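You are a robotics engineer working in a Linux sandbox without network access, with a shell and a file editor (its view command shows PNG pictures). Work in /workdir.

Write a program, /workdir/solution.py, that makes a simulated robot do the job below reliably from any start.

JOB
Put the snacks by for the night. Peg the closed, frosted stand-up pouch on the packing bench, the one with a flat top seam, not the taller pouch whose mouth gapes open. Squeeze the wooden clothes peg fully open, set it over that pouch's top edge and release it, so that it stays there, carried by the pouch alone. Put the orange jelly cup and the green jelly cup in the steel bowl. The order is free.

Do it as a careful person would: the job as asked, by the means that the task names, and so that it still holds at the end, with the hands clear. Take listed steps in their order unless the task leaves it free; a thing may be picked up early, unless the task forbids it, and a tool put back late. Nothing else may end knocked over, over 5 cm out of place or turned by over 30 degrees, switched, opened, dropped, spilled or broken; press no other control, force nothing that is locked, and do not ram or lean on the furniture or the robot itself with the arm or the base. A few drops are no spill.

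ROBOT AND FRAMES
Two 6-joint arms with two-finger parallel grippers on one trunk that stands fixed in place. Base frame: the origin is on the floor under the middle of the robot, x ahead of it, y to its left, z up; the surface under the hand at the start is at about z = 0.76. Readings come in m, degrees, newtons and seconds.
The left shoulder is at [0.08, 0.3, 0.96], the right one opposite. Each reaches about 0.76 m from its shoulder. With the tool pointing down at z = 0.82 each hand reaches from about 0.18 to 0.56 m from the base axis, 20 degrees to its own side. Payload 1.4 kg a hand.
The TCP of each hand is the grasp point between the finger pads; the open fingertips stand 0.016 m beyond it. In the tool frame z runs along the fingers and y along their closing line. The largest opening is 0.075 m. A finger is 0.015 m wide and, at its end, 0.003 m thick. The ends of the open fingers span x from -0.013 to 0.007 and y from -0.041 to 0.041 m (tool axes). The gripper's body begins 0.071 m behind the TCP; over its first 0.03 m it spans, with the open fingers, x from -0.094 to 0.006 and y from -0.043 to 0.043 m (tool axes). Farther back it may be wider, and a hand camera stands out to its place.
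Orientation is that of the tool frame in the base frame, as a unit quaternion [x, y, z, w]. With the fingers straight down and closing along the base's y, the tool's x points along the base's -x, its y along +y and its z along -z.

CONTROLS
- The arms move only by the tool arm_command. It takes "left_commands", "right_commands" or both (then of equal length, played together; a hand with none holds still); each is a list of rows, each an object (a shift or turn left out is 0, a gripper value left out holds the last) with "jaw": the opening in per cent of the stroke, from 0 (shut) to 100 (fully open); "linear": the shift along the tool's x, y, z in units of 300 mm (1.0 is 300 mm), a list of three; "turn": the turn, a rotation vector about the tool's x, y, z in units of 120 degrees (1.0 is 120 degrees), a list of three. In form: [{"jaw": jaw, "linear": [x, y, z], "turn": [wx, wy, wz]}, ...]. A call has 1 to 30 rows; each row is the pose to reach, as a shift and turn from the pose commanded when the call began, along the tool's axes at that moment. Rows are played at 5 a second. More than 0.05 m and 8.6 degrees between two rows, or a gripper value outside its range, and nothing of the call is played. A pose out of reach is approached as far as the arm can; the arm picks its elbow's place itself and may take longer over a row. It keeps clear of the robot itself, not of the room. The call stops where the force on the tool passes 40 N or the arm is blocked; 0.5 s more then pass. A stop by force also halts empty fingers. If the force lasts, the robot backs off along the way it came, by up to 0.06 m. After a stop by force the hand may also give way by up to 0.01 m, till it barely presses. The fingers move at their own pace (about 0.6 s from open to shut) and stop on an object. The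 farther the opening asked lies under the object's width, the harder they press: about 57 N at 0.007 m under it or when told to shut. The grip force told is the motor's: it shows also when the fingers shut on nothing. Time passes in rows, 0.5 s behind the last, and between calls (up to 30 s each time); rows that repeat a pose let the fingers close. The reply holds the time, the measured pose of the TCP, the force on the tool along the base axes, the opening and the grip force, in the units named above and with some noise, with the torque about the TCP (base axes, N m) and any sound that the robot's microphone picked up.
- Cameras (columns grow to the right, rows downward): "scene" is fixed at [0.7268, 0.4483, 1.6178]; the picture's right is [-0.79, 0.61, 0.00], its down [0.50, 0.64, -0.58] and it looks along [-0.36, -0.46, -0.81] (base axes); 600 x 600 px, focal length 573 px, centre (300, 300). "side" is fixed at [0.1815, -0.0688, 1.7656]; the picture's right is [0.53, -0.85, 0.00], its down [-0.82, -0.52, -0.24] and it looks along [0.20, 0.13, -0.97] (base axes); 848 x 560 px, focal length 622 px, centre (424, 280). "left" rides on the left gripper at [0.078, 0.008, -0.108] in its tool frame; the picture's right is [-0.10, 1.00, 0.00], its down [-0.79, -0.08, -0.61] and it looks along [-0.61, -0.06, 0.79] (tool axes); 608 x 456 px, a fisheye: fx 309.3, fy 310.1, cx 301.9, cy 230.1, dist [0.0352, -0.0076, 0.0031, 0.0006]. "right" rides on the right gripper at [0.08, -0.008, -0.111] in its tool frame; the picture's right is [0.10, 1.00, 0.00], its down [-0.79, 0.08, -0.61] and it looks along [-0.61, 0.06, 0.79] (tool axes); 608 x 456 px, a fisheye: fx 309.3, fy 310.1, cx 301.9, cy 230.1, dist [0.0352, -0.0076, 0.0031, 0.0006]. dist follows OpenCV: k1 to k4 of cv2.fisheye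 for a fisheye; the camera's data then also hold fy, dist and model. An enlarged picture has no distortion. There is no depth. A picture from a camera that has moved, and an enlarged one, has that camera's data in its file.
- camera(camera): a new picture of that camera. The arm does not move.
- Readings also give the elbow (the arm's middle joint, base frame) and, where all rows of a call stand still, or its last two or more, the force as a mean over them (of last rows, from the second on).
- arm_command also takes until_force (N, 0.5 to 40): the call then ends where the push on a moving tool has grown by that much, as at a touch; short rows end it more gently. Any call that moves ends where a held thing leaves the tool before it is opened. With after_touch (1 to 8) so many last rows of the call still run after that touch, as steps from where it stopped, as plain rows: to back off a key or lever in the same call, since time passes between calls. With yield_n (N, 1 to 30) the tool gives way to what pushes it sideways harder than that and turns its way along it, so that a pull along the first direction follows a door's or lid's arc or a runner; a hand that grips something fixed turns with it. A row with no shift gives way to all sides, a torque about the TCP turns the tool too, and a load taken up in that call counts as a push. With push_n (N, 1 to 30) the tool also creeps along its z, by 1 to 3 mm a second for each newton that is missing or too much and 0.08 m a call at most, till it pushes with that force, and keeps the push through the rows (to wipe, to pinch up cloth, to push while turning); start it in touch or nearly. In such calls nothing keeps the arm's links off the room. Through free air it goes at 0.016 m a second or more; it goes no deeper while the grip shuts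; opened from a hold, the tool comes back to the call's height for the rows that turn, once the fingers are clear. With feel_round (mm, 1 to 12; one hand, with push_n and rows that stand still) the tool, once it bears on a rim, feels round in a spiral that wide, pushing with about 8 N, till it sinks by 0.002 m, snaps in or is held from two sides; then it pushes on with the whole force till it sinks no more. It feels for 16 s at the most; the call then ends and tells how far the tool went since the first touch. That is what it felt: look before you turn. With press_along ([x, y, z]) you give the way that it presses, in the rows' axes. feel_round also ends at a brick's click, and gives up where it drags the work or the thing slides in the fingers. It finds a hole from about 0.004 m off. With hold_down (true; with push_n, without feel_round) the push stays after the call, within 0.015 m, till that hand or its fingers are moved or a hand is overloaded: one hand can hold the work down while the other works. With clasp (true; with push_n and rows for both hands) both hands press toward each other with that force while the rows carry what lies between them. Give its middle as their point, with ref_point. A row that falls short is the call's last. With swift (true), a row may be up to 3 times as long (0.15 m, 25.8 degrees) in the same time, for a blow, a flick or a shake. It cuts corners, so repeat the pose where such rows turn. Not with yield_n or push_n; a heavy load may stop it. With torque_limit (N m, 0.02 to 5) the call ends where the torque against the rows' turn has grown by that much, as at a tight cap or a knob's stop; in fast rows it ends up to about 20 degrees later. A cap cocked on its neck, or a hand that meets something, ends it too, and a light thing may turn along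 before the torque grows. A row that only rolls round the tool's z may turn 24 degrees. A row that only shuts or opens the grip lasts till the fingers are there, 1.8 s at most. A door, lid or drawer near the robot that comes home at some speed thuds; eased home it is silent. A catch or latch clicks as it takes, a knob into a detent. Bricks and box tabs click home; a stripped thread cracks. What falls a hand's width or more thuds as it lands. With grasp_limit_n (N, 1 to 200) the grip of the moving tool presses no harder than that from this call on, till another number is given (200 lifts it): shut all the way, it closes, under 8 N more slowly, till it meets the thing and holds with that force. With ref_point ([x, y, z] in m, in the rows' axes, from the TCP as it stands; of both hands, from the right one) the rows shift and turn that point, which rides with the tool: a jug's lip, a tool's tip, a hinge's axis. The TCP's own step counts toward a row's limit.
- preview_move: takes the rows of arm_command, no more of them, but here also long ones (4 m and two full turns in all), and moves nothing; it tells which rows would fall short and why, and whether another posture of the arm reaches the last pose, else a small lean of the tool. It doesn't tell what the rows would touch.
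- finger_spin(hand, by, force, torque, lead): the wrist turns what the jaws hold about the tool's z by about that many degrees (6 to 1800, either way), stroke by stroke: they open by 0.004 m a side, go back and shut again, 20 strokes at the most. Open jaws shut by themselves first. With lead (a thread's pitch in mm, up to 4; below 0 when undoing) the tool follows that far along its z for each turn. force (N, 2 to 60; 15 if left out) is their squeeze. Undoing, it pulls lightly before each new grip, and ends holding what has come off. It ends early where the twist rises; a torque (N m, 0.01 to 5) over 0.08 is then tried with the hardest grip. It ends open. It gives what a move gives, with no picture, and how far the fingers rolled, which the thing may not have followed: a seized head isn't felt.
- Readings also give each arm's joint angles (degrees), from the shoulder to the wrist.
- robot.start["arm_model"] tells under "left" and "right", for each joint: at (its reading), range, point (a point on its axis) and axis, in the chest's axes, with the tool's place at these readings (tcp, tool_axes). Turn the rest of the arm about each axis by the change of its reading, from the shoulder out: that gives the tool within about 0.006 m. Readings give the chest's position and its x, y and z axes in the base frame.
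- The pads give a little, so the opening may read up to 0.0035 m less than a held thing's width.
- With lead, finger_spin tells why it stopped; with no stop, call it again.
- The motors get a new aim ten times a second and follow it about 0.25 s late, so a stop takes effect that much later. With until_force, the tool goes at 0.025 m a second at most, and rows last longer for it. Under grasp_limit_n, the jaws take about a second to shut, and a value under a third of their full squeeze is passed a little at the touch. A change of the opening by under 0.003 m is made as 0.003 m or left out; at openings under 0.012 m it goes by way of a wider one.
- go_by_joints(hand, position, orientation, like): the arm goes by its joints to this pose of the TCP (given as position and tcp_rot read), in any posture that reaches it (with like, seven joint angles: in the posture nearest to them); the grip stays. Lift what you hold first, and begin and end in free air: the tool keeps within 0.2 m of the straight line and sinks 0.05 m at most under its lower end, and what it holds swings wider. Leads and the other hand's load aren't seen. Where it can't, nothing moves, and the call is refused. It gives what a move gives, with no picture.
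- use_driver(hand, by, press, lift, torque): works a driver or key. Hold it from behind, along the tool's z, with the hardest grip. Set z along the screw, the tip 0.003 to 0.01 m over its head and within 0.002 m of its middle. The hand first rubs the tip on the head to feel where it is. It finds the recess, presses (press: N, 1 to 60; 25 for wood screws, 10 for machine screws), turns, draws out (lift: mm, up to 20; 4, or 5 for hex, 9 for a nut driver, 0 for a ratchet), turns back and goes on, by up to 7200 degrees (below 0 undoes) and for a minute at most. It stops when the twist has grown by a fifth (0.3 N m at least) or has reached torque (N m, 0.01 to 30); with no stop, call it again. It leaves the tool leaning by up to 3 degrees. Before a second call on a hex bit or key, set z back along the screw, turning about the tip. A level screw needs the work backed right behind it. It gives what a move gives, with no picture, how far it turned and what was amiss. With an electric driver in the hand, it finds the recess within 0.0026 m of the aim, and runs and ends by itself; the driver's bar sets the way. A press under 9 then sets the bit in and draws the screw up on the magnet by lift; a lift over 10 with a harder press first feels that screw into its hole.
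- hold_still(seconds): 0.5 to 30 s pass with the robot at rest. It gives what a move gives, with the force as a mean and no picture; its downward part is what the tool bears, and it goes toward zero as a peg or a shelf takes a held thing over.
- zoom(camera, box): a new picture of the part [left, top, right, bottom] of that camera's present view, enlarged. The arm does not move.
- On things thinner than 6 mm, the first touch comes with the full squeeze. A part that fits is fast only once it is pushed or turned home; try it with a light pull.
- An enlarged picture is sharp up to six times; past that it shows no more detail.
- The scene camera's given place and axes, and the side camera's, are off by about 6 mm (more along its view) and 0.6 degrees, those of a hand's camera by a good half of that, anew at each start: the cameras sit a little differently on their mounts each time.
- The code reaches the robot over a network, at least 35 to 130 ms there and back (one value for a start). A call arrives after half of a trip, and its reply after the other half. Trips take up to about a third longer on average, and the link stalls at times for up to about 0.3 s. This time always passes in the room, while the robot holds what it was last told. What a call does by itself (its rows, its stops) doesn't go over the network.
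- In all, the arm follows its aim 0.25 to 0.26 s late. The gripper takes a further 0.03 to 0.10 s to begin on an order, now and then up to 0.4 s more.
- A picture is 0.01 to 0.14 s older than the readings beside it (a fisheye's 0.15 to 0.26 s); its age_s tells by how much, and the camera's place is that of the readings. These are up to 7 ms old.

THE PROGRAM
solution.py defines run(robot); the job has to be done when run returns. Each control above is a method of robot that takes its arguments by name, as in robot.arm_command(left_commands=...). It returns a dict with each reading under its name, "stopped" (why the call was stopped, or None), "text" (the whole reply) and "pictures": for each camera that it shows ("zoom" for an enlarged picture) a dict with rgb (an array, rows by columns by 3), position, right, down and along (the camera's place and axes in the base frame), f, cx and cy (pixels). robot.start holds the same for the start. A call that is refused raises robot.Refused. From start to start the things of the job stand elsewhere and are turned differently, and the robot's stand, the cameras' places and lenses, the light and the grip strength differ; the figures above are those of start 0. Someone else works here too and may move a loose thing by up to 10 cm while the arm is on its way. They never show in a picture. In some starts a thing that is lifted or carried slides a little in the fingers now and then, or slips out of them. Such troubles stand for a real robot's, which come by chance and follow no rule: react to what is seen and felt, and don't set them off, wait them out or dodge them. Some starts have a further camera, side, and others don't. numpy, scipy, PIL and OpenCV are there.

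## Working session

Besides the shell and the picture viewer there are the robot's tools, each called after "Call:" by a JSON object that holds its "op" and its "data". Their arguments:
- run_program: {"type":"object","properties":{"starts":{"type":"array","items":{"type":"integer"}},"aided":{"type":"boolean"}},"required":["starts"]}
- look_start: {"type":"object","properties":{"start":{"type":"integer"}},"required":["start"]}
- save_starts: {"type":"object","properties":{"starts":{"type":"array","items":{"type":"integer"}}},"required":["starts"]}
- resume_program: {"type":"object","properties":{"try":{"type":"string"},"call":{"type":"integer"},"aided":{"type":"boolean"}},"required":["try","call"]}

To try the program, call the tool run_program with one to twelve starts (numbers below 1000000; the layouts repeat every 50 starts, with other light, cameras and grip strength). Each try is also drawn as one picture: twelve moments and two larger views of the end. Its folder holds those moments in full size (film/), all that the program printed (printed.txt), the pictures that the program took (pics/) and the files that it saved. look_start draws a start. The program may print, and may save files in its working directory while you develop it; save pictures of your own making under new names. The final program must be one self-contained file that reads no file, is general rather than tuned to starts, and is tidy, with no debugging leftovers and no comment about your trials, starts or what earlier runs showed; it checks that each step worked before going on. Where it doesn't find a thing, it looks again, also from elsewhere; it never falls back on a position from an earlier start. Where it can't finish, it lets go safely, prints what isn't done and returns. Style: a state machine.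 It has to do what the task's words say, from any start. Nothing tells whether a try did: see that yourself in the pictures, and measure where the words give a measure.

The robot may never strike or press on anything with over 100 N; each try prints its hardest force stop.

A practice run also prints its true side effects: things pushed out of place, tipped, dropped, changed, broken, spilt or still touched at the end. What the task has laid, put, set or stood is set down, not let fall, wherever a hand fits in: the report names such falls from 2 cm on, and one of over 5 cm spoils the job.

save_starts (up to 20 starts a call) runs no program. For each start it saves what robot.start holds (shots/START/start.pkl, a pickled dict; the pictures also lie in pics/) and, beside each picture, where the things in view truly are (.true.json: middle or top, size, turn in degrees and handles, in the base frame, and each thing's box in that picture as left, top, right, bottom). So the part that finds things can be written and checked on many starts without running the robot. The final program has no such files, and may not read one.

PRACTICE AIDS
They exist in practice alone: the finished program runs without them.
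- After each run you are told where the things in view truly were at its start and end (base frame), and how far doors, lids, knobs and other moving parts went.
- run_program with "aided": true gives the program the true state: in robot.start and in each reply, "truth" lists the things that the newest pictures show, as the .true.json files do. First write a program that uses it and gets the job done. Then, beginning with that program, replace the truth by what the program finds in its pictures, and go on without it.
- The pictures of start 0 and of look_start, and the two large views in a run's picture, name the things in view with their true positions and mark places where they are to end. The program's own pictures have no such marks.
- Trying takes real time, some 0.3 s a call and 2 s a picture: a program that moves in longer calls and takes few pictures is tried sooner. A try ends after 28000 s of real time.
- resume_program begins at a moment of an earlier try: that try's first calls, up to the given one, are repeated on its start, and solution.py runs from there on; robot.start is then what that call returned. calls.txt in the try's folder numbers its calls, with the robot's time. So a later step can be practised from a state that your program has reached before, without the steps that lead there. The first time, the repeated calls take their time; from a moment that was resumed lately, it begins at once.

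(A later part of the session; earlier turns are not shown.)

```bash
cd /workdir; cat src/e_job.py | head -420
```

```text
# ------------------------------------------------------------------ the job

TASKS = {'green': 'the green jelly cup in the bowl', 'orange': 'the orange jelly cup in the bowl',
         'peg': 'the peg on the closed pouch'}  # the peg comes last, so that nothing brushes it off
MOST_SETBACKS = 8  # for one task
GRIP_FORCE = {'peg': 200, **dict.fromkeys(CUPS, 18)}
GRIP_WIDTH = {'peg': (0.003, 0.0145), **dict.fromkeys(CUPS, (0.012, 0.042))}
TAILS_OPEN, TAILS_SHUT = 0.0097, 0.012  # their width: under the first fully open, at the second shut on nothing
ASIDE = 0.006  # from the middle of the open peg's mouth to that of a jaw
LOOKOUTS = ((0.4, 0.0), (0.4, 0.25), (0.4, -0.25), (0.58, 0.15), (0.58, -0.15))


def need(found, trouble):
    """The option that a planner has found, if it is fit."""
    merit, option = found
    if not np.isfinite(merit):
        raise Setback(trouble)
    return option


class Job:
    """A state machine: each state is a method that returns the next state."""

    def __init__(self, robot):
        self.robot, self.link = robot, Link(robot)
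        self.arms = self.link.arms
        self.plan = Planner(self.arms)
        self.places = self.plan.places
        self.todo, self.given_up = list(TASKS), []
        self.setbacks, self.trouble = collections.Counter(), None
        self.task = self.todo[0]
        self.arm = None  # the arm at work
        self.taker = self.slant = None  # the arm that will set the peg, and how it will hold it
        self.pouch = None  # the pouch's pose as that arm's camera sees it
        self.edge = None  # the height of its top edge as that arm feels it
        self.drift = 0.06  # how far the fixed cameras may still be off

    def run(self):
        state = self.prepare
        while state is not None:
            try:
                state = state()
            except (Setback, self.robot.Refused) as trouble:
                print(f'{state.__name__}: {trouble}')
                self.trouble = trouble
                self.setbacks[self.task] += 1
                state = self.recover if self.setbacks[self.task] < MOST_SETBACKS + 3 else None
        undone = [TASKS[name] for name in self.given_up + self.todo]
        print('Not done: ' + '; '.join(undone) if undone else 'All done.')

    # ---------------------------------------------------------- states

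    def prepare(self):
        """Corrects the cameras, notes the sealer and takes the arms out of the view."""
        views = {name: View(picture, self.link.gains[name]) for name, picture in self.robot.start['pictures'].items()}
        sealer = find_sealer(views.values())
        if sealer is not None:
            self.places['sealer'] = sealer
        for arm in self.arms.values():
            self.calibrate(arm)
            arm.follow([HOME])
        bowls = [self.locate('bowl', name, views[name]) for name in self.link.fixed]
        if len(bowls) == 2 and all(bowl is not None for bowl in bowls):
            self.link.offsets[self.link.fixed[1]][:2] = (at(bowls[0]) - at(bowls[1]))[:2]
        self.plan.map_bench(views[self.link.fixed[0]])
        return self.choose

    def choose(self):
        """Looks over the bench and picks what to do next."""
        if not self.todo:
            return None
        self.task = self.todo[0]
        self.survey()
        for name in ('pouch', 'bowl', self.task):
            if name not in self.places and name not in self.loads():
                self.search(name)
        if self.plan.in_bowl(self.task):
            self.todo.remove(self.task)
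            return self.choose
        return self.deliver if self.loads() else self.inspect

    def inspect(self):
        """Looks at the thing from a safe distance; at the peg from its side, to tell tails from mouth."""
        name, place = self.task, self.places[self.task]
        across = footprint(name, place)[0][:3, Y]

        def cost(toward_camera):
            return 8 * abs(abs(toward_camera @ across) - 0.72) if name == 'peg' else 1 - toward_camera[:, Z]

        if name == 'peg':
            self.choose_taker()
        options = []
        for arm in self.arms.values():
            merit, tool = self.plan.vantage(arm, at(place), cost, skip=(name,))
            options.append((merit + 2 * (arm is self.choose_grasp()[0]), (arm, tool)))
        self.arm, tool = need(max(options, key=first), f'no place to look at the {name} from')
        self.travel(self.arm, tool)
        self.survey()
        place = self.locate(name, self.arm.name, self.link.look(self.arm.name), at(self.places[name]), 0.12)
        if place is None:
            del self.places[name]
            raise Setback(f'the {name} is not where it was')
        self.anchor(name, place)
        if name == 'peg':
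            self.note(name, orient_peg(self.link.look(self.arm.name, at(place), 0.05), place))
        return self.take

    def take(self):
        """Goes down onto the thing under the eye of the hand's camera, grips it and lifts it."""
        name = self.task
        arm, tool = self.choose_grasp()
        if tool is None:
            raise Setback(f'no hand can get at the {name}')
        self.arm, grip = arm, inverse(tool) @ self.places[name]
        self.go_home(self.plan.other(arm))
        arm.grip(OPENING[name])
        self.travel(arm, tool @ shift(z=-0.05))
        for back, within in ((0.05, 0.015), (0.02, 0.002), (0, 0), (0, 0), (0, 0)):
            seen = self.track(arm, name, 0.02 + 0.8 * back)
            goal = pose(at(seen @ inverse(grip)), (self.places[name] @ inverse(grip))[:3, :3])
            if self.plan.clearance(arm, arm.solve(goal)[0], arm.width, (name, 'bench')) < -0.003:
                raise Setback(f'there is no room to take the {name}')
            if back:
                arm.place(goal @ shift(z=-back), within)
            elif norm(at(goal) - at(arm.tool)) < 0.0025:
                break
            else:
                arm.line(goal, 0.3)
        grip = inverse(arm.tool) @ seen
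        grip[Y, 3] = 0
        arm.grip(0, GRIP_FORCE[name])
        arm.held = Held(name, grip)
        del self.places[name]
        self.feel_load(arm)
        arm.line(shift(z=0.03) @ arm.tool @ shift(z=-0.015))
        self.feel_load(arm)
        return self.deliver

    def deliver(self):
        """Decides where the thing in the hand goes."""
        arm = self.arm
        if arm.held.squeezed:
            return self.hover
        if self.task == 'peg':
            return self.hand_over if arm is not self.taker and leans_off(arm.held.grip) else self.relay
        if arm is self.bowl_arm() or self.plan.into_bowl(arm, arm.held.grip)[0] > -2.5:
            return self.put_in_bowl
        return self.relay

    def relay(self):
        """Sets the thing down where the other hand gets at it."""
        self.set_down(self.arm)
        self.go_home(self.arm)
        return self.choose

    def put_in_bowl(self):
        """Lowers the cup into the bowl and lets go; the next look tells whether it is there."""
        arm = self.arm
        way = need(self.plan.into_bowl(arm, arm.held.grip), 'the bowl is out of reach')
        self.travel(arm, way[-1])
        self.feel_load(arm)
        bowl, quality = fit_bowl(self.link.look(arm.name), self.places['bowl'], (0.012, 0.012, 0.008, 3, 3, 1))
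        if quality < 0.4 or apart(bowl, self.places['bowl']) > 0.03:
            raise Setback('the bowl is not where it was')
        self.anchor('bowl', bowl)
        way = need(self.plan.into_bowl(arm, arm.held.grip), 'the bowl is out of reach')
        self.travel(arm, way[-1])
        for tool in way[-2:0:-1]:
            arm.place(tool, 0.004)
            self.feel_load(arm)
        arm.line(way[0], 0.3)
        self.release(arm, OPENING_IN_BOWL)
        for tool in way[1:]:
            arm.line(tool)
        self.go_home(arm)
        return self.choose

    def hand_over(self):
        """The other hand pinches the peg's tails, which opens it, and takes it over."""
        giver, taker, grip = self.arm, self.taker, tail_grip(self.slant)
        tool, peg = self.plan.meeting(giver, taker, grip)
        self.travel(giver, tool)
        peg = giver.tool @ inverse(tool) @ peg
        taker.grip(0.026)
        self.travel(taker, peg @ inverse(grip) @ shift(z=-0.06))
        for back, reach in ((0.035, 0.027), (0.012, 0.006), (0, 0.003), *[(0, 0)] * 8):
            self.feel_load(giver)
            view = self.link.look(taker.name, at(peg), 0.06)
            if reach:
                peg, quality = fit_peg(view, match_peg(view, peg, reach), (0.004, 0.008, 0.004, 2, 4, 3))
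            else:
                peg, quality = fit_peg(view, peg, (0.002, 0.001, 0.002, 0.5, 1, 1))
            if quality < 0.45:
                raise Setback('the peg is not to be seen in the hand')
            goal = peg @ inverse(grip)
            if back:
                taker.place(goal @ shift(z=-back), 0.003, 0.3)
            elif (abs(at(inverse(peg) @ taker.tool @ grip)) < (0.002, 0.002, 0.003)).all():
                break
            else:
                taker.line(goal, 0.3)
        else:
            raise Setback('the hands do not come together')
        grip = inverse(taker.tool) @ peg
        if taker.grip(0) < GRIP_WIDTH['peg'][0]:
            raise Setback('the fingers have missed the tails')
        self.arm, taker.held = taker, Held('peg', grip, squeezed=True)
        self.release(giver, 0.03)
        giver.line(giver.tool @ shift(z=-0.05))
        self.see_load(taker, 0.002, 4)
        self.go_home(giver)
        return self.choose

    def hover(self):
        """Brings the open peg upright over the pouch's top edge, one jaw above the seam."""
        arm = self.arm
        merit, seat = self.plan.onto_pouch(arm, arm.held.grip)
        if not np.isfinite(merit):
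            raise BadGrip('the top of the pouch is out of reach')
        self.pouch = self.places['pouch']
        tool = self.pouch @ SEAM @ seat @ inverse(arm.held.grip @ MOUTH)
        self.travel(arm, shift(z=0.03) @ tool @ shift(z=-0.02))
        for height, reach in ((0.022, 0.03), (0.012, 0.01), (0.012, 0.008)):
            self.see_load(arm)
            mouth = self.see_mouth(arm, reach)
            goal = shift(0, ASIDE, height) @ seat
            arm.place(self.pouch @ SEAM @ goal @ inverse(self.pouch @ SEAM @ mouth) @ arm.tool, pace=0.3)
        return self.feel_edge

    def feel_edge(self):
        """Dabs lower and lower until one jaw lands on the top edge at the same height again and again."""
        across, above = at(self.see_mouth(self.arm))[1:]
        drop, heights = above - 0.004, []
        for _ in range(18):
            seen, above, height = self.dab(ASIDE - across, drop)
            across = (ASIDE + seen) / 2
            heights = [*heights, height] if np.ptp([*heights, height]) < 0.0006 else [height]
            if above < -0.007:
                break
            if len(heights) == 4 and above < 0.006:
                self.edge = np.median(heights)
                return self.straddle
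            drop = 0.0015 * (len(heights) != 3)
        raise Setback("the pouch's top edge is not to be felt")

    def straddle(self):
        """Dabs until the mouth rests just deep enough over the seam; each dab tells more of where that is."""
        spots = np.linspace(-0.005, 0.005, 101)
        odds = np.exp(-(spots / 0.0025) ** 2)
        across, drop = at(self.see_mouth(self.arm))[Y], -0.001
        for _ in range(30):
            aim = spots[odds.argmax()]
            seen, _, height = self.dab(aim - across, drop)
            across, depth = (aim + seen) / 2, self.edge - height
            if abs(depth - BITE) < 0.0008:
                return self.let_go
            near, landed = np.exp(-((spots - seen) / 0.0012) ** 2), abs(depth) < 0.0007
            odds *= 1 - 0.7 * near if landed else 1 + 9 * near * (depth > 0)
            drop = 0.0 if landed else 0.6 * (BITE - depth)
        raise Setback('the peg does not go over the seam')

    def let_go(self):
        """Eases the squeeze until the peg's spring bears on the seam, then opens the fingers."""
        arm = self.arm
        empty = (2 * TAILS_SHUT + arm.width) / 3
        for force in (28, 14, 6):
            if arm.grip(0, force) > empty:
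                arm.grip(0)
                raise Setback("the seam is not between the peg's jaws")
        self.places['peg'] = arm.tool @ arm.held.grip
        self.release(arm, 0.02)
        arm.grip(0.045)
        self.back_off(arm, (0.03, 0), (0.02, 0.03))
        return self.check_peg

    def check_peg(self):
        """Waits a little and looks whether the pouch carries the peg."""
        arm, peg = self.arm, self.places['peg']
        self.robot.hold_still(seconds=4)
        view = self.link.look(arm.name, at(peg), 0.07)
        peg = fit_peg(view, match_peg(view, peg, 0.009, PEG_ON_SEAM), (0.002, 0.002, 0.002, 2, 3, 3), PEG_ON_SEAM)[0]
        self.back_off(arm, (0.02, 0.04), (0, 0.04), (0.03, 0))
        self.go_home(arm)
        if peg_cover(view, peg, PEG_ON_SEAM) < 0.85:
            del self.places['peg']
            raise Setback('the peg has not stayed on the pouch')
        self.todo.remove('peg')
        return self.choose

    def recover(self):
        """Frees the arms after a setback; keeps a well held thing for another go."""
        count = self.setbacks[self.task]
        for arm in sorted(self.arms.values(), key=lambda arm: arm.held is not None):
            if arm.held is not None and not self.bears(arm):
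                arm.held = None
            if arm.held is None and arm.width < 0.02:
                arm.grip(0.044)
            if self.plan.clearance(arm, arm.joints, arm.width) < 0.015:
                passing = arm.held is None and self.loads()
                self.back_off(arm, *([(0.06, 0)] if passing else []), (0.01, 0.04), (0, 0.03), (0.04, 0))
            if arm.held is not None and (isinstance(self.trouble, BadGrip) or count % 3 == 0 or count >= MOST_SETBACKS):
                self.set_down(arm)
            self.go_home(arm)
        if count >= MOST_SETBACKS:
            self.todo.remove(self.task)
            self.given_up.append(self.task)
        return self.choose

    # ---------------------------------------------------------- choosing

    def bowl_arm(self):
        return min(self.arms.values(), key=lambda arm: apart(arm.frames(HOME)[0], self.places['bowl']))

    def choose_taker(self):
        """Picks the arm that will set the peg, and the peg's slant in its hand."""
        options = [(self.plan.onto_pouch(arm, tail_grip(slant))[0] - abs(slant - 38) / 80, (arm, slant))
                   for arm in self.arms.values() for slant in range(30, 76, 5)]
        self.taker, self.slant = need(max(options, key=first), 'the top of the pouch is out of reach')

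    def direct_grasp(self, place):
        """The arm that can take the thing straight on to its goal, with its grasp's merit and pose."""
        arm = self.plan.other(self.taker) if self.task == 'peg' else self.bowl_arm()
        return arm, *self.plan.grasp(arm, self.task, place, passing=True)

    def choose_grasp(self):
        """The arm and the tool's pose for taking the thing, by way of a relay if that is much easier."""
        arm, merit, tool = self.direct_grasp(self.places[self.task])
        options = [(merit + 2, (arm, tool))]
        for arm in self.arms.values():
            merit, tool = self.plan.grasp(arm, self.task, self.places[self.task])
            options.append((merit, (arm, tool)))
        return max(options, key=first)[1]

    # ---------------------------------------------------------- finding things

    def calibrate(self, arm):
        """Corrects the place of the hand's camera by where it shows the fingertips."""
        for _ in range(4):
            view = self.link.look(arm.name, at(arm.tool @ shift(0.006, 0, 0.016)), 0.058)
            tips = find_fingertips(view, arm.tool, arm.width)
            if tips is not None:
                true, rays = tips[0], tips[1] - at(view.frame)
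                rays /= norm(rays, axis=1, keepdims=True)
                across = np.eye(3) - rays[:, :, None] * rays[:, None, :]
                camera = np.linalg.solve(across.sum(0), np.einsum('kij,kj->i', across, true))
                if norm(across[0] @ (true[0] - camera)) < 0.0008 and norm(camera - at(view.frame)) < 0.016:
                    self.link.offsets[arm.name] += (camera - at(view.frame)) @ arm.tool[:3, :3]
                    return
            arm.line(shift(-0.01, 0, 0.035) @ arm.tool)

    def locate(self, name, camera, view, around=(0.5, 0.0), half=0.42):
        """A thing's pose as one camera sees it, or None."""
        tilt, height = (3, 0.012) if camera in self.arms else (0.6, 0.002)
        doubt = (0.01, 0.01, height, tilt, tilt, 5)
        if name in CUPS:
            inside = cup_in_bowl(view, name, self.places['bowl']) if 'bowl' in self.places else None
            if inside is not None:
                return inside
            fits = (fit_any_cup(self.link.look(camera, at(guess), 0.05), name, guess, doubt)
                    for guess in rough_cups(view, name, around, half)[:3])
        elif name == 'peg':
            fits = (fit_lying_peg(self.link.look(camera, at(guess), 0.06), guess, doubt)
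                    for guess in rough_pegs(view, around, half))
        elif name == 'bowl':
            fits = (fit_bowl(view, guess, doubt) for guess in rough_bowls(view, around, half))
        else:
            guesses = sorted(rough_pouches(view, around, half), key=lambda guess: norm(at(guess)[:2] - around[:2]))
            closes = ((self.link.look(camera, at(guess), 0.1), guess) for guess in guesses[:3])
            fits = (fit_pouch(close, match_pouch(close, guess, 0.045, range(0, 360, 3)), doubt)
                    for close, guess in closes)
        return next((place for place, quality in fits if quality > 0.6 and not self.plan.on_sealer(view, place)), None)

    def note(self, name, place):
        self.places[name] = settle(name, place)

    def survey(self):
        """Looks anew, with the fixed cameras, for all that stands on the bench; what is hidden keeps its place."""
        wanted = [name for name in ('bowl', 'pouch', *TASKS) if name not in self.loads()]
        for camera in self.link.fixed:
            if wanted:
                view = self.link.look(camera)
                self.plan.map_bench(view)
            for name in list(wanted):
                area = (at(self.places[name]), 0.18) if name in self.places else ()
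                place = self.locate(name, camera, view, *area)
                if place is not None:
                    self.note(name, place)
                    wanted.remove(name)

    def search(self, name):
        """Looks for a thing with a hand's camera from several places, and with the fixed cameras again."""
        points = [np.r_[spot, BENCH] for spot in LOOKOUTS]
        if name in CUPS:
            points.insert(0, at(self.places['bowl']) - BOWL_DEPTH * UP)
        for point in points:
            options = [(*self.plan.vantage(arm, point, lambda toward: 3 - 3 * toward[:, Z], (0.36, 0.42), ('bowl',)), arm)
                       for arm in self.arms.values() if arm.held is None]
            merit, tool, arm = max(options, key=first)
            if np.isfinite(merit):
                self.travel(arm, tool)
                self.survey()
                place = self.locate(name, arm.name, self.link.look(arm.name), point, 0.2)
                if place is not None:
                    self.note(name, place)
                self.go_home(arm)
            if name in self.places:
                return
        raise Setback(f'the {name} is not to be found')

    def anchor(self, name, place):
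        """Takes a hand camera's word for where a thing is; a small difference applies to all known places."""
        move = (at(place) - at(self.places[name])) * [1, 1, 0]
        if norm(move) < self.drift:
            self.drift = 0.03
            for known in self.places:
                self.places[known] = pose(move) @ self.places[known]
            self.plan.map_frame = pose(move) @ self.plan.map_frame
            for camera in self.link.fixed:
                self.link.offsets[camera] += move
        self.note(name, place)
```

```bash
cd /workdir; sed -n 420,540p src/e_job.py; cat src/z_debug.py
```

```text
        self.note(name, place)

    def track(self, arm, name, reach):
        """The pose of a cup or the peg, seen from close by."""
        known = self.places[name]
        foot, rest = footprint(name, known)
        view = self.link.look(arm.name, at(known), 0.04 + reach)
        doubt = (0.008, 0.008, 0.008, 3, 3, 4)
        if name == 'peg':
            roughs, fit = rough_pegs(view, at(foot), 0.04 + reach), lambda guess: fit_lying_peg(view, guess, doubt)
        else:
            roughs, fit = rough_cups(view, name, at(foot), 0.03 + reach), lambda guess: fit_cup(view, name, guess, doubt)
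        guesses = [known, *(pose([*at(rough)[:2], BENCH], foot[:3, :3]) @ rest for rough in roughs[:1])]
        place, quality = max(map(fit, guesses), key=second)
        if quality < 0.5 or apart(place, known) > reach:
            raise Setback(f'the {name} is not where it was')
        self.anchor(name, place)
        return place

    def see_load(self, arm, depth=0.0003, slant=1.5):
        """Measures anew how the squeezed peg sits between the fingers, with these doubts."""
        self.feel_load(arm)
        if arm.width > TAILS_OPEN:
            raise BadGrip('the peg is not fully open')
        grip = arm.held.grip
        peg = arm.tool @ pose(at(grip) * [1, 0, 1], tail_grip(np.degrees(np.arctan2(grip[X, X], grip[Z, X])))[:3, :3])
        view = self.link.look(arm.name, at(peg), 0.055)
        peg, quality = fit_peg(view, peg, (0.003, depth, 0.0006, 0.5, 0.8, slant), PEG_OPEN)
        if quality < 0.45:
            raise BadGrip('the peg does not sit well in the hand')
        arm.held = Held('peg', inverse(arm.tool) @ peg, squeezed=True)

    def see_mouth(self, arm, reach=0.0):
        """The pose of the held peg's mouth in the seam's frame; with a reach, the pouch is sought anew."""
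        peg = arm.tool @ arm.held.grip
        view = self.link.look(arm.name, (at(peg) + at(self.pouch)) / 2, 0.065 + reach)
        if reach:
            pouch, quality = fit_pouch(view, match_pouch(view, self.pouch, reach, range(-8, 9, 2)), (0.005, 0.005, 0.008, 3, 3, 3))
        else:
            pouch, quality = fit_pouch(view, match_pouch(view, self.pouch, 0.008, [0]), (0.005, 0.005, 0.003, 0.2, 0.5, 1))
        if quality < 0.35:
            raise Setback('the pouch is not where it was')
        seen = fit_peg(view, peg, (0.002, 0.0003, 0.001, 0.5, 1, 1), PEG_OPEN)[0]
        if not reach and abs(at(seen @ MOUTH) - at(peg @ MOUTH))[Z] > 0.002:
            raise Setback('the peg has slid in the fingers')
        self.pouch = pouch
        self.anchor('pouch', pouch)
        return inverse(pouch @ SEAM) @ peg @ MOUTH

    # ---------------------------------------------------------- moving and holding

    def travel(self, arm, goal):
        joints = goal if goal.ndim == 1 else arm.solve(goal)[0]
        stopped = arm.follow(self.plan.route(arm, joints), 1.0 if arm.held is None else 0.7)
        if stopped:
            raise Setback(f'the {arm.name} arm stopped: {stopped}')

    def go_home(self, arm):
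        if norm(arm.joints - HOME) > 4:
            self.travel(arm, HOME)

    def back_off(self, arm, *moves):
        """Makes the first of these moves (back along the fingers, up) that is within reach."""
        for back, up in moves:
            goal = shift(z=up) @ arm.tool @ shift(z=-back)
            if arm.solve(goal)[1] > 1:
                arm.line(goal, 0.3)
                return

    def dab(self, across, drop):
        """One stroke of the peg, that much farther across the seam and lower than the last.

        Returns where its mouth is then seen, across and above the seam, and its height by the readings.
        """
        arm, width, mouth = self.arm, self.arm.width, self.arm.held.grip @ MOUTH
        stopped = arm.stroke(mouth, across * (self.pouch @ SEAM)[:3, Y] - drop * UP)
        if stopped:
            raise Setback(f'the {arm.name} arm stopped: {stopped}')
        if abs(arm.width - width) > 0.00025:
            raise Setback('the peg has slid in the fingers')
        return *at(self.see_mouth(arm))[1:], at(arm.tool @ mouth)[Z]

    def loads(self):
        return [arm.held.name for arm in self.arms.values() if arm.held is not None]

    def bears(self, arm):
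        least, most = GRIP_WIDTH[arm.held.name]
        return least < arm.width < most

    def feel_load(self, arm):
        if not self.bears(arm):
            raise Setback(f'the {arm.held.name} is not in the {arm.name} hand')

    def release(self, arm, width):
        arm.grip(width)
        arm.held = None

    def set_down(self, arm):
        name = arm.held.name
        found = self.plan.onto_bench(arm, lambda place: self.direct_grasp(place)[1])
        tool = need(found, f'no place to set the {name} down')
        self.travel(arm, shift(z=0.05) @ tool)
        arm.place(shift(z=0.015) @ tool)
        arm.line(shift(z=-0.003) @ tool, 0.2)
        self.note(name, arm.tool @ arm.held.grip)
        self.release(arm, OPENING[name])
        self.back_off(arm, (0.02, 0.03), (0, 0.04))


def run(robot):
    Job(robot).run()


# ---- development hooks
import functools, pickle, time as _time, traceback
np.set_printoptions(precision=1, suppress=True, linewidth=200)
_S = dict(n=0, truth=None, link=None, pic=0)
def _true(name):
    key = dict(green='jelly cup', orange='jelly cup', peg='clothes peg', pouch='green wafer roll pouch', bowl='steel mixing bowl')[name]
    return [t for t in (_S['truth'] or []) if t['name'] == key]
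class _Spy:
    def __init__(s, r): s.r = r; s.start = r.start; s.Refused = r.Refused
    def __getattr__(s, k):
        f = getattr(s.r, k)
        def g(**kw):
            o = f(**kw); _S['n'] += 1
            if 'truth' in o and o.get('pictures'): _S['truth'] = o['truth']
            if o.get('pictures'): _S['cam'] = kw['camera']
            if o.get('stopped'): print('   STOP', o['stopped'])
            if 'sound' in o.get('text', '') or 'heard' in o.get('text', ''): print('   SOUND', [l for l in o['text'].split('\n') if 'sound' in l or 'heard' in l])
            return o
        return g
def _wrap_fit(fname, pieces, name):
    f = globals()[fname]
    def g(view, *a, **k):
        place, q = f(view, *a, **k)
        nm = a[0] if name is None else name
        cam = _S.get('cam'); txt = ''
        T = _true(nm)
        if T and 'yaw' in T[0]:
            t = min(T, key=lambda t: norm(np.array(t['centre']) - at(place)))
            dz = dict(green=0.011, orange=0.011, peg=-0.003, pouch=-0.0245, bowl=-0.045)[nm]
            txt = f" err {(at(place) + [0, 0, dz] - t['centre']) * 1000} yaw {(heading(place) - t['yaw'] + 180) % 360 - 180:.1f} ttilt {t['tilt']}"
        if cam in ('left', 'right'):
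            txt += f" intool {at(inverse(_S['link'].arms[cam].tool) @ place) * 1000} up {place[2, :3] * 57.3}"
        _S['pic'] += 1
        print(f"  [{_S['n']}] #{_S['pic']} {cam} {nm} q={q:.2f} at {at(place) * 1000}{txt}")
        if cam not in ('left', 'right') and q > 0.8: return place, q
        im = np.ascontiguousarray((view.rgb[..., ::-1] * 255).astype(np.uint8))
        P = pieces(a, k)
        pts = carry(place, outline(view, P, place, 0.0015 if nm != 'bowl' else 0.008) if P else np.r_[ROLL_ENDS, grid(np.linspace(-.065, .065, 40), [0], [0.0545]).T])
        for u in view.project(pts).clip(-5000, 5000): cv2.circle(im, np.int32(np.round(u * 8)), 10, (0, 0, 255), -1, cv2.LINE_AA, 3)
        cv2.imwrite(f"fit{_S['pic']:03d}_{cam}_{nm}_{q:.2f}.jpg", im)
        if cam in ('left', 'right') or q < 0.6:
            pickle.dump(dict(f=fname, data=view.data, frame=view.frame, gain=_S['link'].gains[cam], a=a, k=k, out=(place, q), truth=T, tool=_S['link'].arms[cam].tool if cam in ('left', 'right') else None), open(f"fit{_S['pic']:03d}.pkl", 'wb'))
        return place, q
    globals()[fname] = g
_wrap_fit('fit_cup', lambda a, k: CUP, None)
_wrap_fit('fit_peg', lambda a, k: peg_slats(a[2] if len(a) > 2 else 0), 'peg')
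_wrap_fit('fit_lying_peg', lambda a, k: peg_slats(), 'peg')
_wrap_fit('fit_bowl', lambda a, k: [circle(BOWL_RIM, count=72)], 'bowl')
_wrap_fit('fit_pouch', lambda a, k: None, 'pouch')
def _wrap(cls, name, after=None):
    f = getattr(cls, name)
    @functools.wraps(f)
    def g(s, *a, **k):
        if after is None: print(f"[{_S['n']}] t={s.link.readings['time']} {name.upper()} {s.todo} {s.arm and s.arm.name}")
        o = f(s, *a, **k)
        if after: print(f"  [{_S['n']}] {name}", after(s, a, o))
        return o
    setattr(cls, name, g)
for _n in ('prepare', 'choose', 'inspect', 'take', 'relay', 'put_in_bowl', 'hand_over', 'hover', 'feel_edge', 'straddle', 'let_go', 'check_peg', 'recover', 'search'):
    if hasattr(Job, _n): _wrap(Job, _n)
_wrap(Arm, 'grip', lambda s, a, o: f"{s.name} {a} -> {o} F={s.link.readings[s.name + '_grasp_force']}")
_wrap(Arm, 'line', lambda s, a, o: f"{s.name} left {untwist(inverse(s.tool) @ a[0]) * [1000, 1000, 1000, 1, 1, 1]} F={s.link.readings[s.name + '_contact_force']} w={s.width}")
_wrap(Job, 'calibrate', lambda s, a, o: s.link.offsets[a[0].name] * 1000)
_wrap(Job, 'dab', lambda s, a, o: f'{np.array(a) * 1000} -> {np.array(o) * 1000} edge {(s.edge or 0) * 1000:.1f}')
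_wrap(Job, 'choose_taker', lambda s, a, o: f'{s.taker.name} {s.slant}')
for _n in ('into_bowl', 'onto_bench', 'vantage'): _wrap(Planner, _n, lambda s, a, o: f'{a[0].name} {o[0]:.2f}')
def _mouth(s, a, o):
    txt = f"{at(o) * 1000} tip {o[Y, X] * 57.3:.1f} lean {o[X, X] * 57.3:.1f} skew {o[Y, Y] * 57.3:.1f} w={a[0].width}"
    j, p = [t for t in _S['truth'] or [] if t['name'] == 'clothes peg jaw'], _true('pouch')
    if j and p and 'yaw' in p[0]:
        F = shift(*p[0]['centre']) @ turn(Z, p[0]['yaw'])
        if F[:3, X] @ s.pouch[:3, X] < 0: F = F @ turn(Z, 180)
        tv = carry(inverse(F @ shift(z=0.0255) @ SEAM), [j[0]['pivot']])[0] - [0, 0, 0.036]
        ev = at(o @ inverse(MOUTH)) - [0, 0, 0.036]
        txt += f" | pivot est {ev * 1000} true {tv * 1000} jaw {j[0]['now']} ptilt {p[0]['tilt']}"
    elif p: txt += ' SOFT' * ('yaw' not in p[0])
    return txt
_wrap(Job, 'see_mouth', _mouth)
_fe = fork_evidence
def fork_evidence(v, p):
    o = _fe(v, p); print(f'  fork {o:.3f}'); return o
def run(robot):
    import io, contextlib
    with open('log.txt', 'w', buffering=1) as log, contextlib.redirect_stdout(log):
        job = Job(_Spy(robot)); _S['link'] = job.link
        if os.environ.get('X') or os.path.exists('/workdir/todo.txt'): job.todo = open('/workdir/todo.txt').read().split()
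        try: job.run()
        except Exception: traceback.print_exc(file=log)
    L = open('log.txt').read().split('\n')
    print('\n'.join(l[:150] for l in L if l and not l.startswith(('[', '  [', '  fork', '   SOUND')))[-500:])
import os
```

```bash
cd /workdir; cat src/a_geometry.py src/c_arm.py
```

```text
"""Puts both jelly cups in the steel bowl and pegs the closed wafer-roll pouch.

Poses are 4 x 4 matrices in the base frame. Lengths are in metres, angles in degrees.
"""
import collections
import itertools
import operator

import cv2
import numpy as np
from scipy.ndimage import binary_fill_holes, map_coordinates
from scipy.optimize import least_squares
from scipy.spatial.transform import Rotation

# ------------------------------------------------------------------ geometry

X, Y, Z = 0, 1, 2
UP = np.array([0.0, 0.0, 1.0])
norm, inverse = np.linalg.norm, np.linalg.inv
first, second = operator.itemgetter(0), operator.itemgetter(1)


def pose(position, rotation=np.eye(3)):
    position = np.asarray(position, float)
    result = np.zeros(np.broadcast_shapes(position.shape[:-1], rotation.shape[:-2]) + (4, 4))
    result[..., :3, :3], result[..., :3, 3], result[..., 3, 3] = rotation, position, 1
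    return result


def shift(x=0.0, y=0.0, z=0.0):
    return pose(np.stack(np.broadcast_arrays(x, y, z), -1))


def turn(axis, degrees):
    angle = np.radians(degrees)
    result = pose(np.zeros(np.shape(angle) + (3,)))
    i, j = (axis + 1) % 3, (axis + 2) % 3
    result[..., i, i] = result[..., j, j] = np.cos(angle)
    result[..., j, i], result[..., i, j] = np.sin(angle), -np.sin(angle)
    return result


def twist(step):
    """The pose for a shift (first three numbers) and a rotation vector (last three)."""
    return pose(step[:3], Rotation.from_rotvec(step[3:], degrees=True).as_matrix())


def untwist(frame):
    return np.r_[frame[:3, 3], Rotation.from_matrix(frame[:3, :3]).as_rotvec(degrees=True)]


def at(frame):
    return frame[..., :3, 3]


def carry(frame, points):
    """Points given in a frame, expressed in that frame's parent."""
    return np.asarray(points) @ np.swapaxes(frame[..., :3, :3], -1, -2) + at(frame)[..., None, :]


def heading(frame):
    return np.degrees(np.arctan2(frame[1, X], frame[0, X]))


def apart(a, b):
    """The level distance between two poses."""
    return norm(at(a)[..., :2] - at(b)[..., :2], axis=-1)


def grid(*values):
    """All combinations of the values, one array for each argument."""
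    return np.array(list(itertools.product(*values)), float).T


def circle(radius, height=0.0, count=36):
    return carry(turn(Z, np.arange(count) * 360 / count), [[radius, 0, height]])[:, 0]


# ------------------------------------------------------------------ the things of the job

BENCH = 0.76

# Jelly cup: stands on its flange. Origin in the middle of the flange.
CUP = [circle(0.0195, 0.0005),
       np.r_[circle(0.0145, 0.001), circle(0.012, 0.016), circle(0.007, 0.0225)]]

# Bowl: part of a sphere with a flat bottom. Origin in the middle of the rim.
BOWL_RIM, BOWL_SPHERE, BOWL_HEIGHT, BOWL_DEPTH = 0.1, 0.094, 0.09, 0.087

# Peg: origin at the hinge, x toward the mouth, y along the hinge.
PEG_HALF, PEG_OPEN, PEG_ON_SEAM = np.array([0.036, 0.005, 0.006]), 12.0, 7.5

# Closed pouch: origin amid the upper ends of its wafer rolls, x along the seam.
ROLLS_HEIGHT, POUCH_HEIGHT = 0.1045, 0.159
SEAM = shift(0, 0.0011, POUCH_HEIGHT - ROLLS_HEIGHT) @ turn(Z, 2.8)  # the middle of its top edge
ROLL_ENDS = 0.001 * np.array([
    [-29.7, -12.5, -1.3], [-14.0, -11.7, -0.8], [0.3, -11.7, 0.0], [13.5, -10.7, -1.3],
    [32.0, -11.0, 1.3], [-38.0, 0.7, 0.1], [-21.2, -0.3, -0.3], [-8.6, 1.3, 0.7],
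    [7.2, 0.4, 1.0], [23.2, -0.8, -1.3], [36.8, -1.2, -0.2], [-31.1, 11.5, -0.8],
    [-14.5, 11.3, 1.1], [0.1, 11.8, 0.2], [14.5, 10.5, 0.8], [29.4, 12.3, 0.7]])

# Heat sealer, only an obstacle: half size of its base, and its raised lever seen from there.
SEALER_HALF = np.array([0.16, 0.04, 0.04])
SEALER_LEVER = shift(-0.017, 0, 0.102) @ turn(Y, 20)


CUPS = ('green', 'orange')
MOUTH = shift(PEG_HALF[X])

# The ways in which each thing can rest, seen from a level frame on the bench under it.
RESTS = {
    'peg': [shift(z=PEG_HALF[Z]), shift(z=PEG_HALF[Y]) @ turn(X, 90)],
    'bowl': [shift(z=BOWL_HEIGHT)],
    'pouch': [shift(z=ROLLS_HEIGHT)],
    **dict.fromkeys(CUPS, [shift(), shift(z=0.0177) @ turn(Y, 115), shift(z=0.0225) @ turn(Y, 180)]),
}


def footprint(name, place):
    """The level frame on the bench under a thing, and the way it rests there."""
    rest = max(RESTS[name], key=lambda rest: rest[Z, :3] @ place[Z, :3])
    return shift(*at(place)[:2], BENCH) @ turn(Z, heading(place @ inverse(rest))), rest


def settle(name, place):
    """The nearest pose in which a thing rests on the bench."""
    foot, rest = footprint(name, place)
    return foot @ rest


def peg_slats(opening=0.0):
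    """The peg's two slats as convex pieces."""
    profile = [(0.036, 0), (0.036, 0.006), (-0.036, 0.006), (-0.036, 0.004), (0, 0)]
    slat = np.array([(x, y, z) for x, z in profile for y in (-0.005, 0.005)])
    slat = carry(turn(Y, -opening / 2), slat)
    return [slat, slat * [1, 1, -1]]


# ------------------------------------------------------------------ the arms

class Setback(Exception):
    """A step did not work; the job goes on from a safe state."""


class BadGrip(Setback):
    """What the hand holds has to be set down and taken anew."""


UPPER_ARM, FOREARM, WRIST, CRANK, HAND = 0.264, (0.245, 0.06), 0.074, 0.044, 0.1663
LIMITS = np.array([[-148, 173], [-88, 118], [2, 175], [-88, 88], [2, 178], [-118, 118]])
PLAY = np.array([0.17, 0.52, 0.24, 0.24, 0.2, 0.3])  # how far each joint stops short of its aim
HOME = np.array([-5.0, 3, 82, 78, 90, 0])
STROKE = 0.075
CAMERA = np.array([0.08, 0, -0.11])
FINGERS_DOWN = turn(Y, 180)

# Balls that cover the hand: x, y, z in the tool frame and radius. A finger's y counts from its pad.
FINGER_BALLS = 0.001 * np.array([
    (4, 2, 14, 2), (-4, 2, 14, 2), (3, 3, 4, 3.5), (-13, 3, 4, 3.5), (2, 5, -8, 5), (-23, 5, -8, 5),
    (-1, 8, -25, 8), (-22, 8, -25, 9), (-45, 8, -28, 8), (-5, 12, -45, 12), (-33, 12, -45, 13),
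    (-60, 10, -42, 11), (-85, 10, -48, 10)])
BODY_BALLS = 0.001 * np.array(
    [(x, y, -68, 25) for x in (-76, -44, -12) for y in (-38, 0, 38)]
    + [(-44, 0, z, 38) for z in (-110, -150, -190, -230)]
    + [(-85, 0, -100, 25), (25, 0, -126, 16), (55, 0, -122, 16), (87, 0, -119, 28)])


class Arm:
    """Kinematics, body model and motion of one arm."""

    def __init__(self, link, name):
        self.link, self.name, self.side = link, name, 1 if name == 'left' else -1
        self.command, self.lead = self.tool, np.zeros(6)  # lead: how far the aim is into each joint's play
        self.held = None

    @property
    def tool(self):
        readings = self.link.readings
        rotation = Rotation.from_quat(readings[f'{self.name}_tcp_rot']).as_matrix()
        return pose(readings[f'{self.name}_position'], rotation)

    @property
    def joints(self):
        return self.solve(self.tool)[0]

    @property
    def width(self):
        return self.link.readings[f'{self.name}_width']

    def frames(self, joints):
        """The frames of shoulder, elbow, wrist, knuckle and tool."""
        q, side = np.moveaxis(joints, -1, 0), self.side
        shoulder = shift(0.06, 0.3 * side, 0.96) @ turn(Z, -side * q[0]) @ shift(0.02)
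        elbow = shoulder @ turn(Y, q[1]) @ shift(z=UPPER_ARM)
        wrist = elbow @ turn(Y, q[2] - 90) @ shift(FOREARM[0], 0, FOREARM[1])
        knuckle = wrist @ turn(Y, q[3]) @ shift(WRIST)
        tool = knuckle @ turn(Z, side * (q[4] - 90)) @ turn(X, -side * q[5]) @ turn(Y, 90) @ shift(CRANK, 0, HAND)
        return shoulder, elbow, wrist, knuckle, tool

    def solve(self, tool):
        """Joint angles for tool poses, and the slack left: degrees to a limit or millimetres of reach."""
        knuckle = at(tool @ shift(-CRANK, 0, -HAND)) - [0.06, 0.3 * self.side, 0.96]
        yaw = np.degrees(np.arctan2(knuckle[..., Y], knuckle[..., X]))
        local = turn(Z, -yaw) @ tool
        pitch = np.arctan2(-local[..., Z, Z], local[..., X, Z])
        out = norm(knuckle[..., :2], axis=-1) - 0.02 - WRIST * np.cos(pitch)
        up = knuckle[..., Z] + WRIST * np.sin(pitch)
        span, fore = np.hypot(out, up), np.hypot(*FOREARM)
        bend = np.arccos(np.clip((span ** 2 - UPPER_ARM ** 2 - fore ** 2) / (2 * UPPER_ARM * fore), -1, 1))
        lift = np.degrees(np.arctan2(out, up) - np.arctan2(fore * np.sin(bend), UPPER_ARM + fore * np.cos(bend)))
        elbow = np.degrees(bend + np.arctan2(FOREARM[1], FOREARM[0]))
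        swing = np.degrees(np.arcsin(np.clip(local[..., Y, Z], -1, 1)))
        rest = turn(Z, -swing) @ turn(Y, -np.degrees(pitch)) @ local @ turn(Y, -90)
        roll = np.degrees(np.arctan2(rest[..., Z, Y], rest[..., Y, Y]))
        joints = np.stack([-self.side * yaw, lift, elbow, np.degrees(pitch) + 90 - lift - elbow,
                           90 + self.side * swing, -self.side * roll], -1)
        room = np.minimum(joints - LIMITS[:, 0], LIMITS[:, 1] - joints).min(-1)
        return joints, np.minimum(room, 1000 * (UPPER_ARM + fore - span))

    def balls(self, joints, width, load=None):
        """Middles and radii of balls that cover the hand and its load, then nine for the limbs."""
        shoulder, elbow, wrist, knuckle, tool = self.frames(joints)
        finger = FINGER_BALLS + [0, width / 2, 0, 0]
        hand = np.r_[np.stack([finger, finger * [1, -1, 1, 1]], 1).reshape(-1, 4), BODY_BALLS]
        if load is not None:
            hand = np.r_[hand, load.balls]
        limbs = [at(a) + (at(b) - at(a)) * share for a, b in ((shoulder, elbow), (elbow, wrist))
                 for share in (0.25, 0.5, 0.75, 1)] + [at(knuckle @ shift(z=0.065))]
        radii = np.r_[hand[:, 3] + 0.04 * norm(hand[:, :3], axis=1), np.full(len(limbs), 0.055)]
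        return np.concatenate([carry(tool, hand[:, :3]), np.stack(limbs, -2)], -2), radii

    def play(self, poses, jaw=None, **options):
        """Sends the poses as rows. Returns why the robot stopped, or None."""
        for begin in range(0, len(poses), 30):
            steps = [untwist(inverse(self.command) @ target) for target in poses[begin:begin + 30]]
            rows = [{'linear': list(step[:3] / 0.3), 'turn': list(step[3:] / 120)} for step in steps]
            if jaw is not None:
                rows[0]['jaw'] = jaw
            stopped = self.link.move(**{f'{self.name}_commands': rows}, **options)
            if stopped:
                self.command, self.lead = self.tool, np.zeros(6)
                return stopped
            aims = np.array([self.command, *poses[begin:begin + 30]])
            for change in np.diff(self.solve(aims)[0], axis=0):
                self.lead = np.clip(self.lead + change, -PLAY, PLAY)
            self.command = aims[-1]
        return None

    def follow(self, stations, pace=1.0, **options):
        """Goes through the joint positions, easing in and out. Returns why it stopped, or None."""
        path = through([self.solve(self.command)[0], *stations], 40)
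        tools = self.frames(path)[-1]
        steps = np.array([untwist(step) for step in inverse(tools[:-1]) @ tools[1:]])
        rows = np.maximum(norm(steps[:, :3], axis=1) / 0.03, norm(steps[:, 3:], axis=1) / 5.2) / pace
        clock = np.r_[0, np.cumsum(rows + 1e-9)]
        count = int(clock[-1]) + 1
        times = clock[-1] * (1 - np.cos(np.pi * np.r_[1:count + 1, count] / count)) / 2
        joints = np.stack([np.interp(times, clock, angle) for angle in path.T], -1)
        return self.play(self.frames(joints)[-1], **options)

    def advance(self, changes, pace=0.5, **options):
        """Turns the joints by a series of changes, aiming farther by the play of those that reverse."""
        aims, lead = [self.solve(self.command)[0]], self.lead
        for change in changes:
            slack = np.where(abs(change) > 0.005, np.sign(change) * PLAY - lead, 0)
            aims += [aims[-1] + slack, aims[-1] + slack + change]
            lead = lead + slack
        return self.follow(aims[1:], pace, **options)

    def line(self, goal, pace=0.5, **options):
        """Goes straight to a pose."""
        start = self.tool
        step = untwist(inverse(start) @ goal)
        count = int(norm(step[:3]) / 0.015) + 1
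        path, slack = self.solve(np.array([start @ twist(step * k / count) for k in range(count + 1)]))
        if slack[-1] < 0:
            raise Setback(f'the {self.name} arm cannot reach')
        return self.advance(np.diff(path, axis=0) * (np.ptp(path, axis=0) > 0.07), pace, **options)

    def stroke(self, point, change):
        """Lifts a point of the tool and brings it down again, shifted by a change.

        Only three joints do this and always arrive from the same side, so that friction spoils it least.
        """
        aim, movers = self.solve(self.command)[0], np.eye(6)[[0, 2, 3]]
        spots = at(self.frames(np.r_[[aim], aim + 0.1 * movers])[-1] @ point)
        turns = 0.1 * inverse(spots[1:] - spots[0]) @ movers
        goal, up = aim + change @ turns, 0.014 * turns[Z]
        stations = [aim, aim + up, goal + up + 0.8 * movers[0], goal + up, goal + up / 2, goal]
        return self.play(self.frames(through(stations, 5)[1:])[-1])

    def place(self, goal, within=0.0025, pace=0.5):
        """Goes straight to a pose and corrects until the readings agree."""
        for _ in range(5):
            error = untwist(inverse(self.tool) @ goal)
            if norm(error[:3]) < within and norm(error[3:]) < 1.5:
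                return
            stopped = self.line(goal, pace)
            if stopped:
                raise Setback(f'the {self.name} arm stopped: {stopped}')

    def grip(self, width, force=200):
        self.play([self.command] * 3, 100 * width / STROKE, grasp_limit_n=force)
        return self.width


def through(stations, count):
    """Evenly spaced joint positions along a chain of stations."""
    legs = [np.linspace(a, b, count, endpoint=False) for a, b in zip(stations, stations[1:])]
    return np.concatenate([*legs, stations[-1:]])


class Link:
    """The robot's latest readings, and its cameras with their corrections."""

    def __init__(self, robot):
        self.robot, self.readings = robot, robot.start
        self.arms = {name: Arm(self, name) for name in ('left', 'right')}
        pictures = robot.start['pictures']
        self.fixed = [name for name in ('side', 'scene') if name in pictures]
        self.gains = {name: white_balance(picture) for name, picture in pictures.items()}
        self.lenses = {name: Lens(picture) for name, picture in pictures.items()}
        self.mounts = {name: inverse(arm.tool) @ self.lenses[name].frame for name, arm in self.arms.items()}
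        self.offsets = {name: np.zeros(3) for name in pictures}  # of a hand's camera: in the tool frame

    def move(self, **arguments):
        self.readings = self.robot.arm_command(**arguments)
        return self.readings['stopped']

    def correct(self, camera, frame):
        axes = self.arms[camera].tool[:3, :3] if camera in self.arms else np.eye(3)
        return pose(axes @ self.offsets[camera]) @ frame

    def lens(self, camera):
        lens = Lens(self.lenses[camera].data)
        if camera in self.arms:
            lens.frame = self.arms[camera].tool @ self.mounts[camera]
        lens.frame = self.correct(camera, lens.frame)
        return lens

    def look(self, camera, point=None, radius=None):
        """A new picture: the whole view, or enlarged around a point."""
        if point is None:
            picture = self.robot.camera(camera=camera)['pictures'][camera]
        else:
            lens = self.lens(camera)
            half = np.clip(radius * lens.scale(point), 20, lens.size.min() / 2)
            middle = np.clip(lens.project(point), half, lens.size - half)
            box = [int(edge) for edge in (*(middle - half), *(middle + half))]
            picture = self.robot.zoom(camera=camera, box=box)['pictures']['zoom']
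        view = View(picture, self.gains[camera])
        view.frame = self.correct(camera, view.frame)
        return view
```

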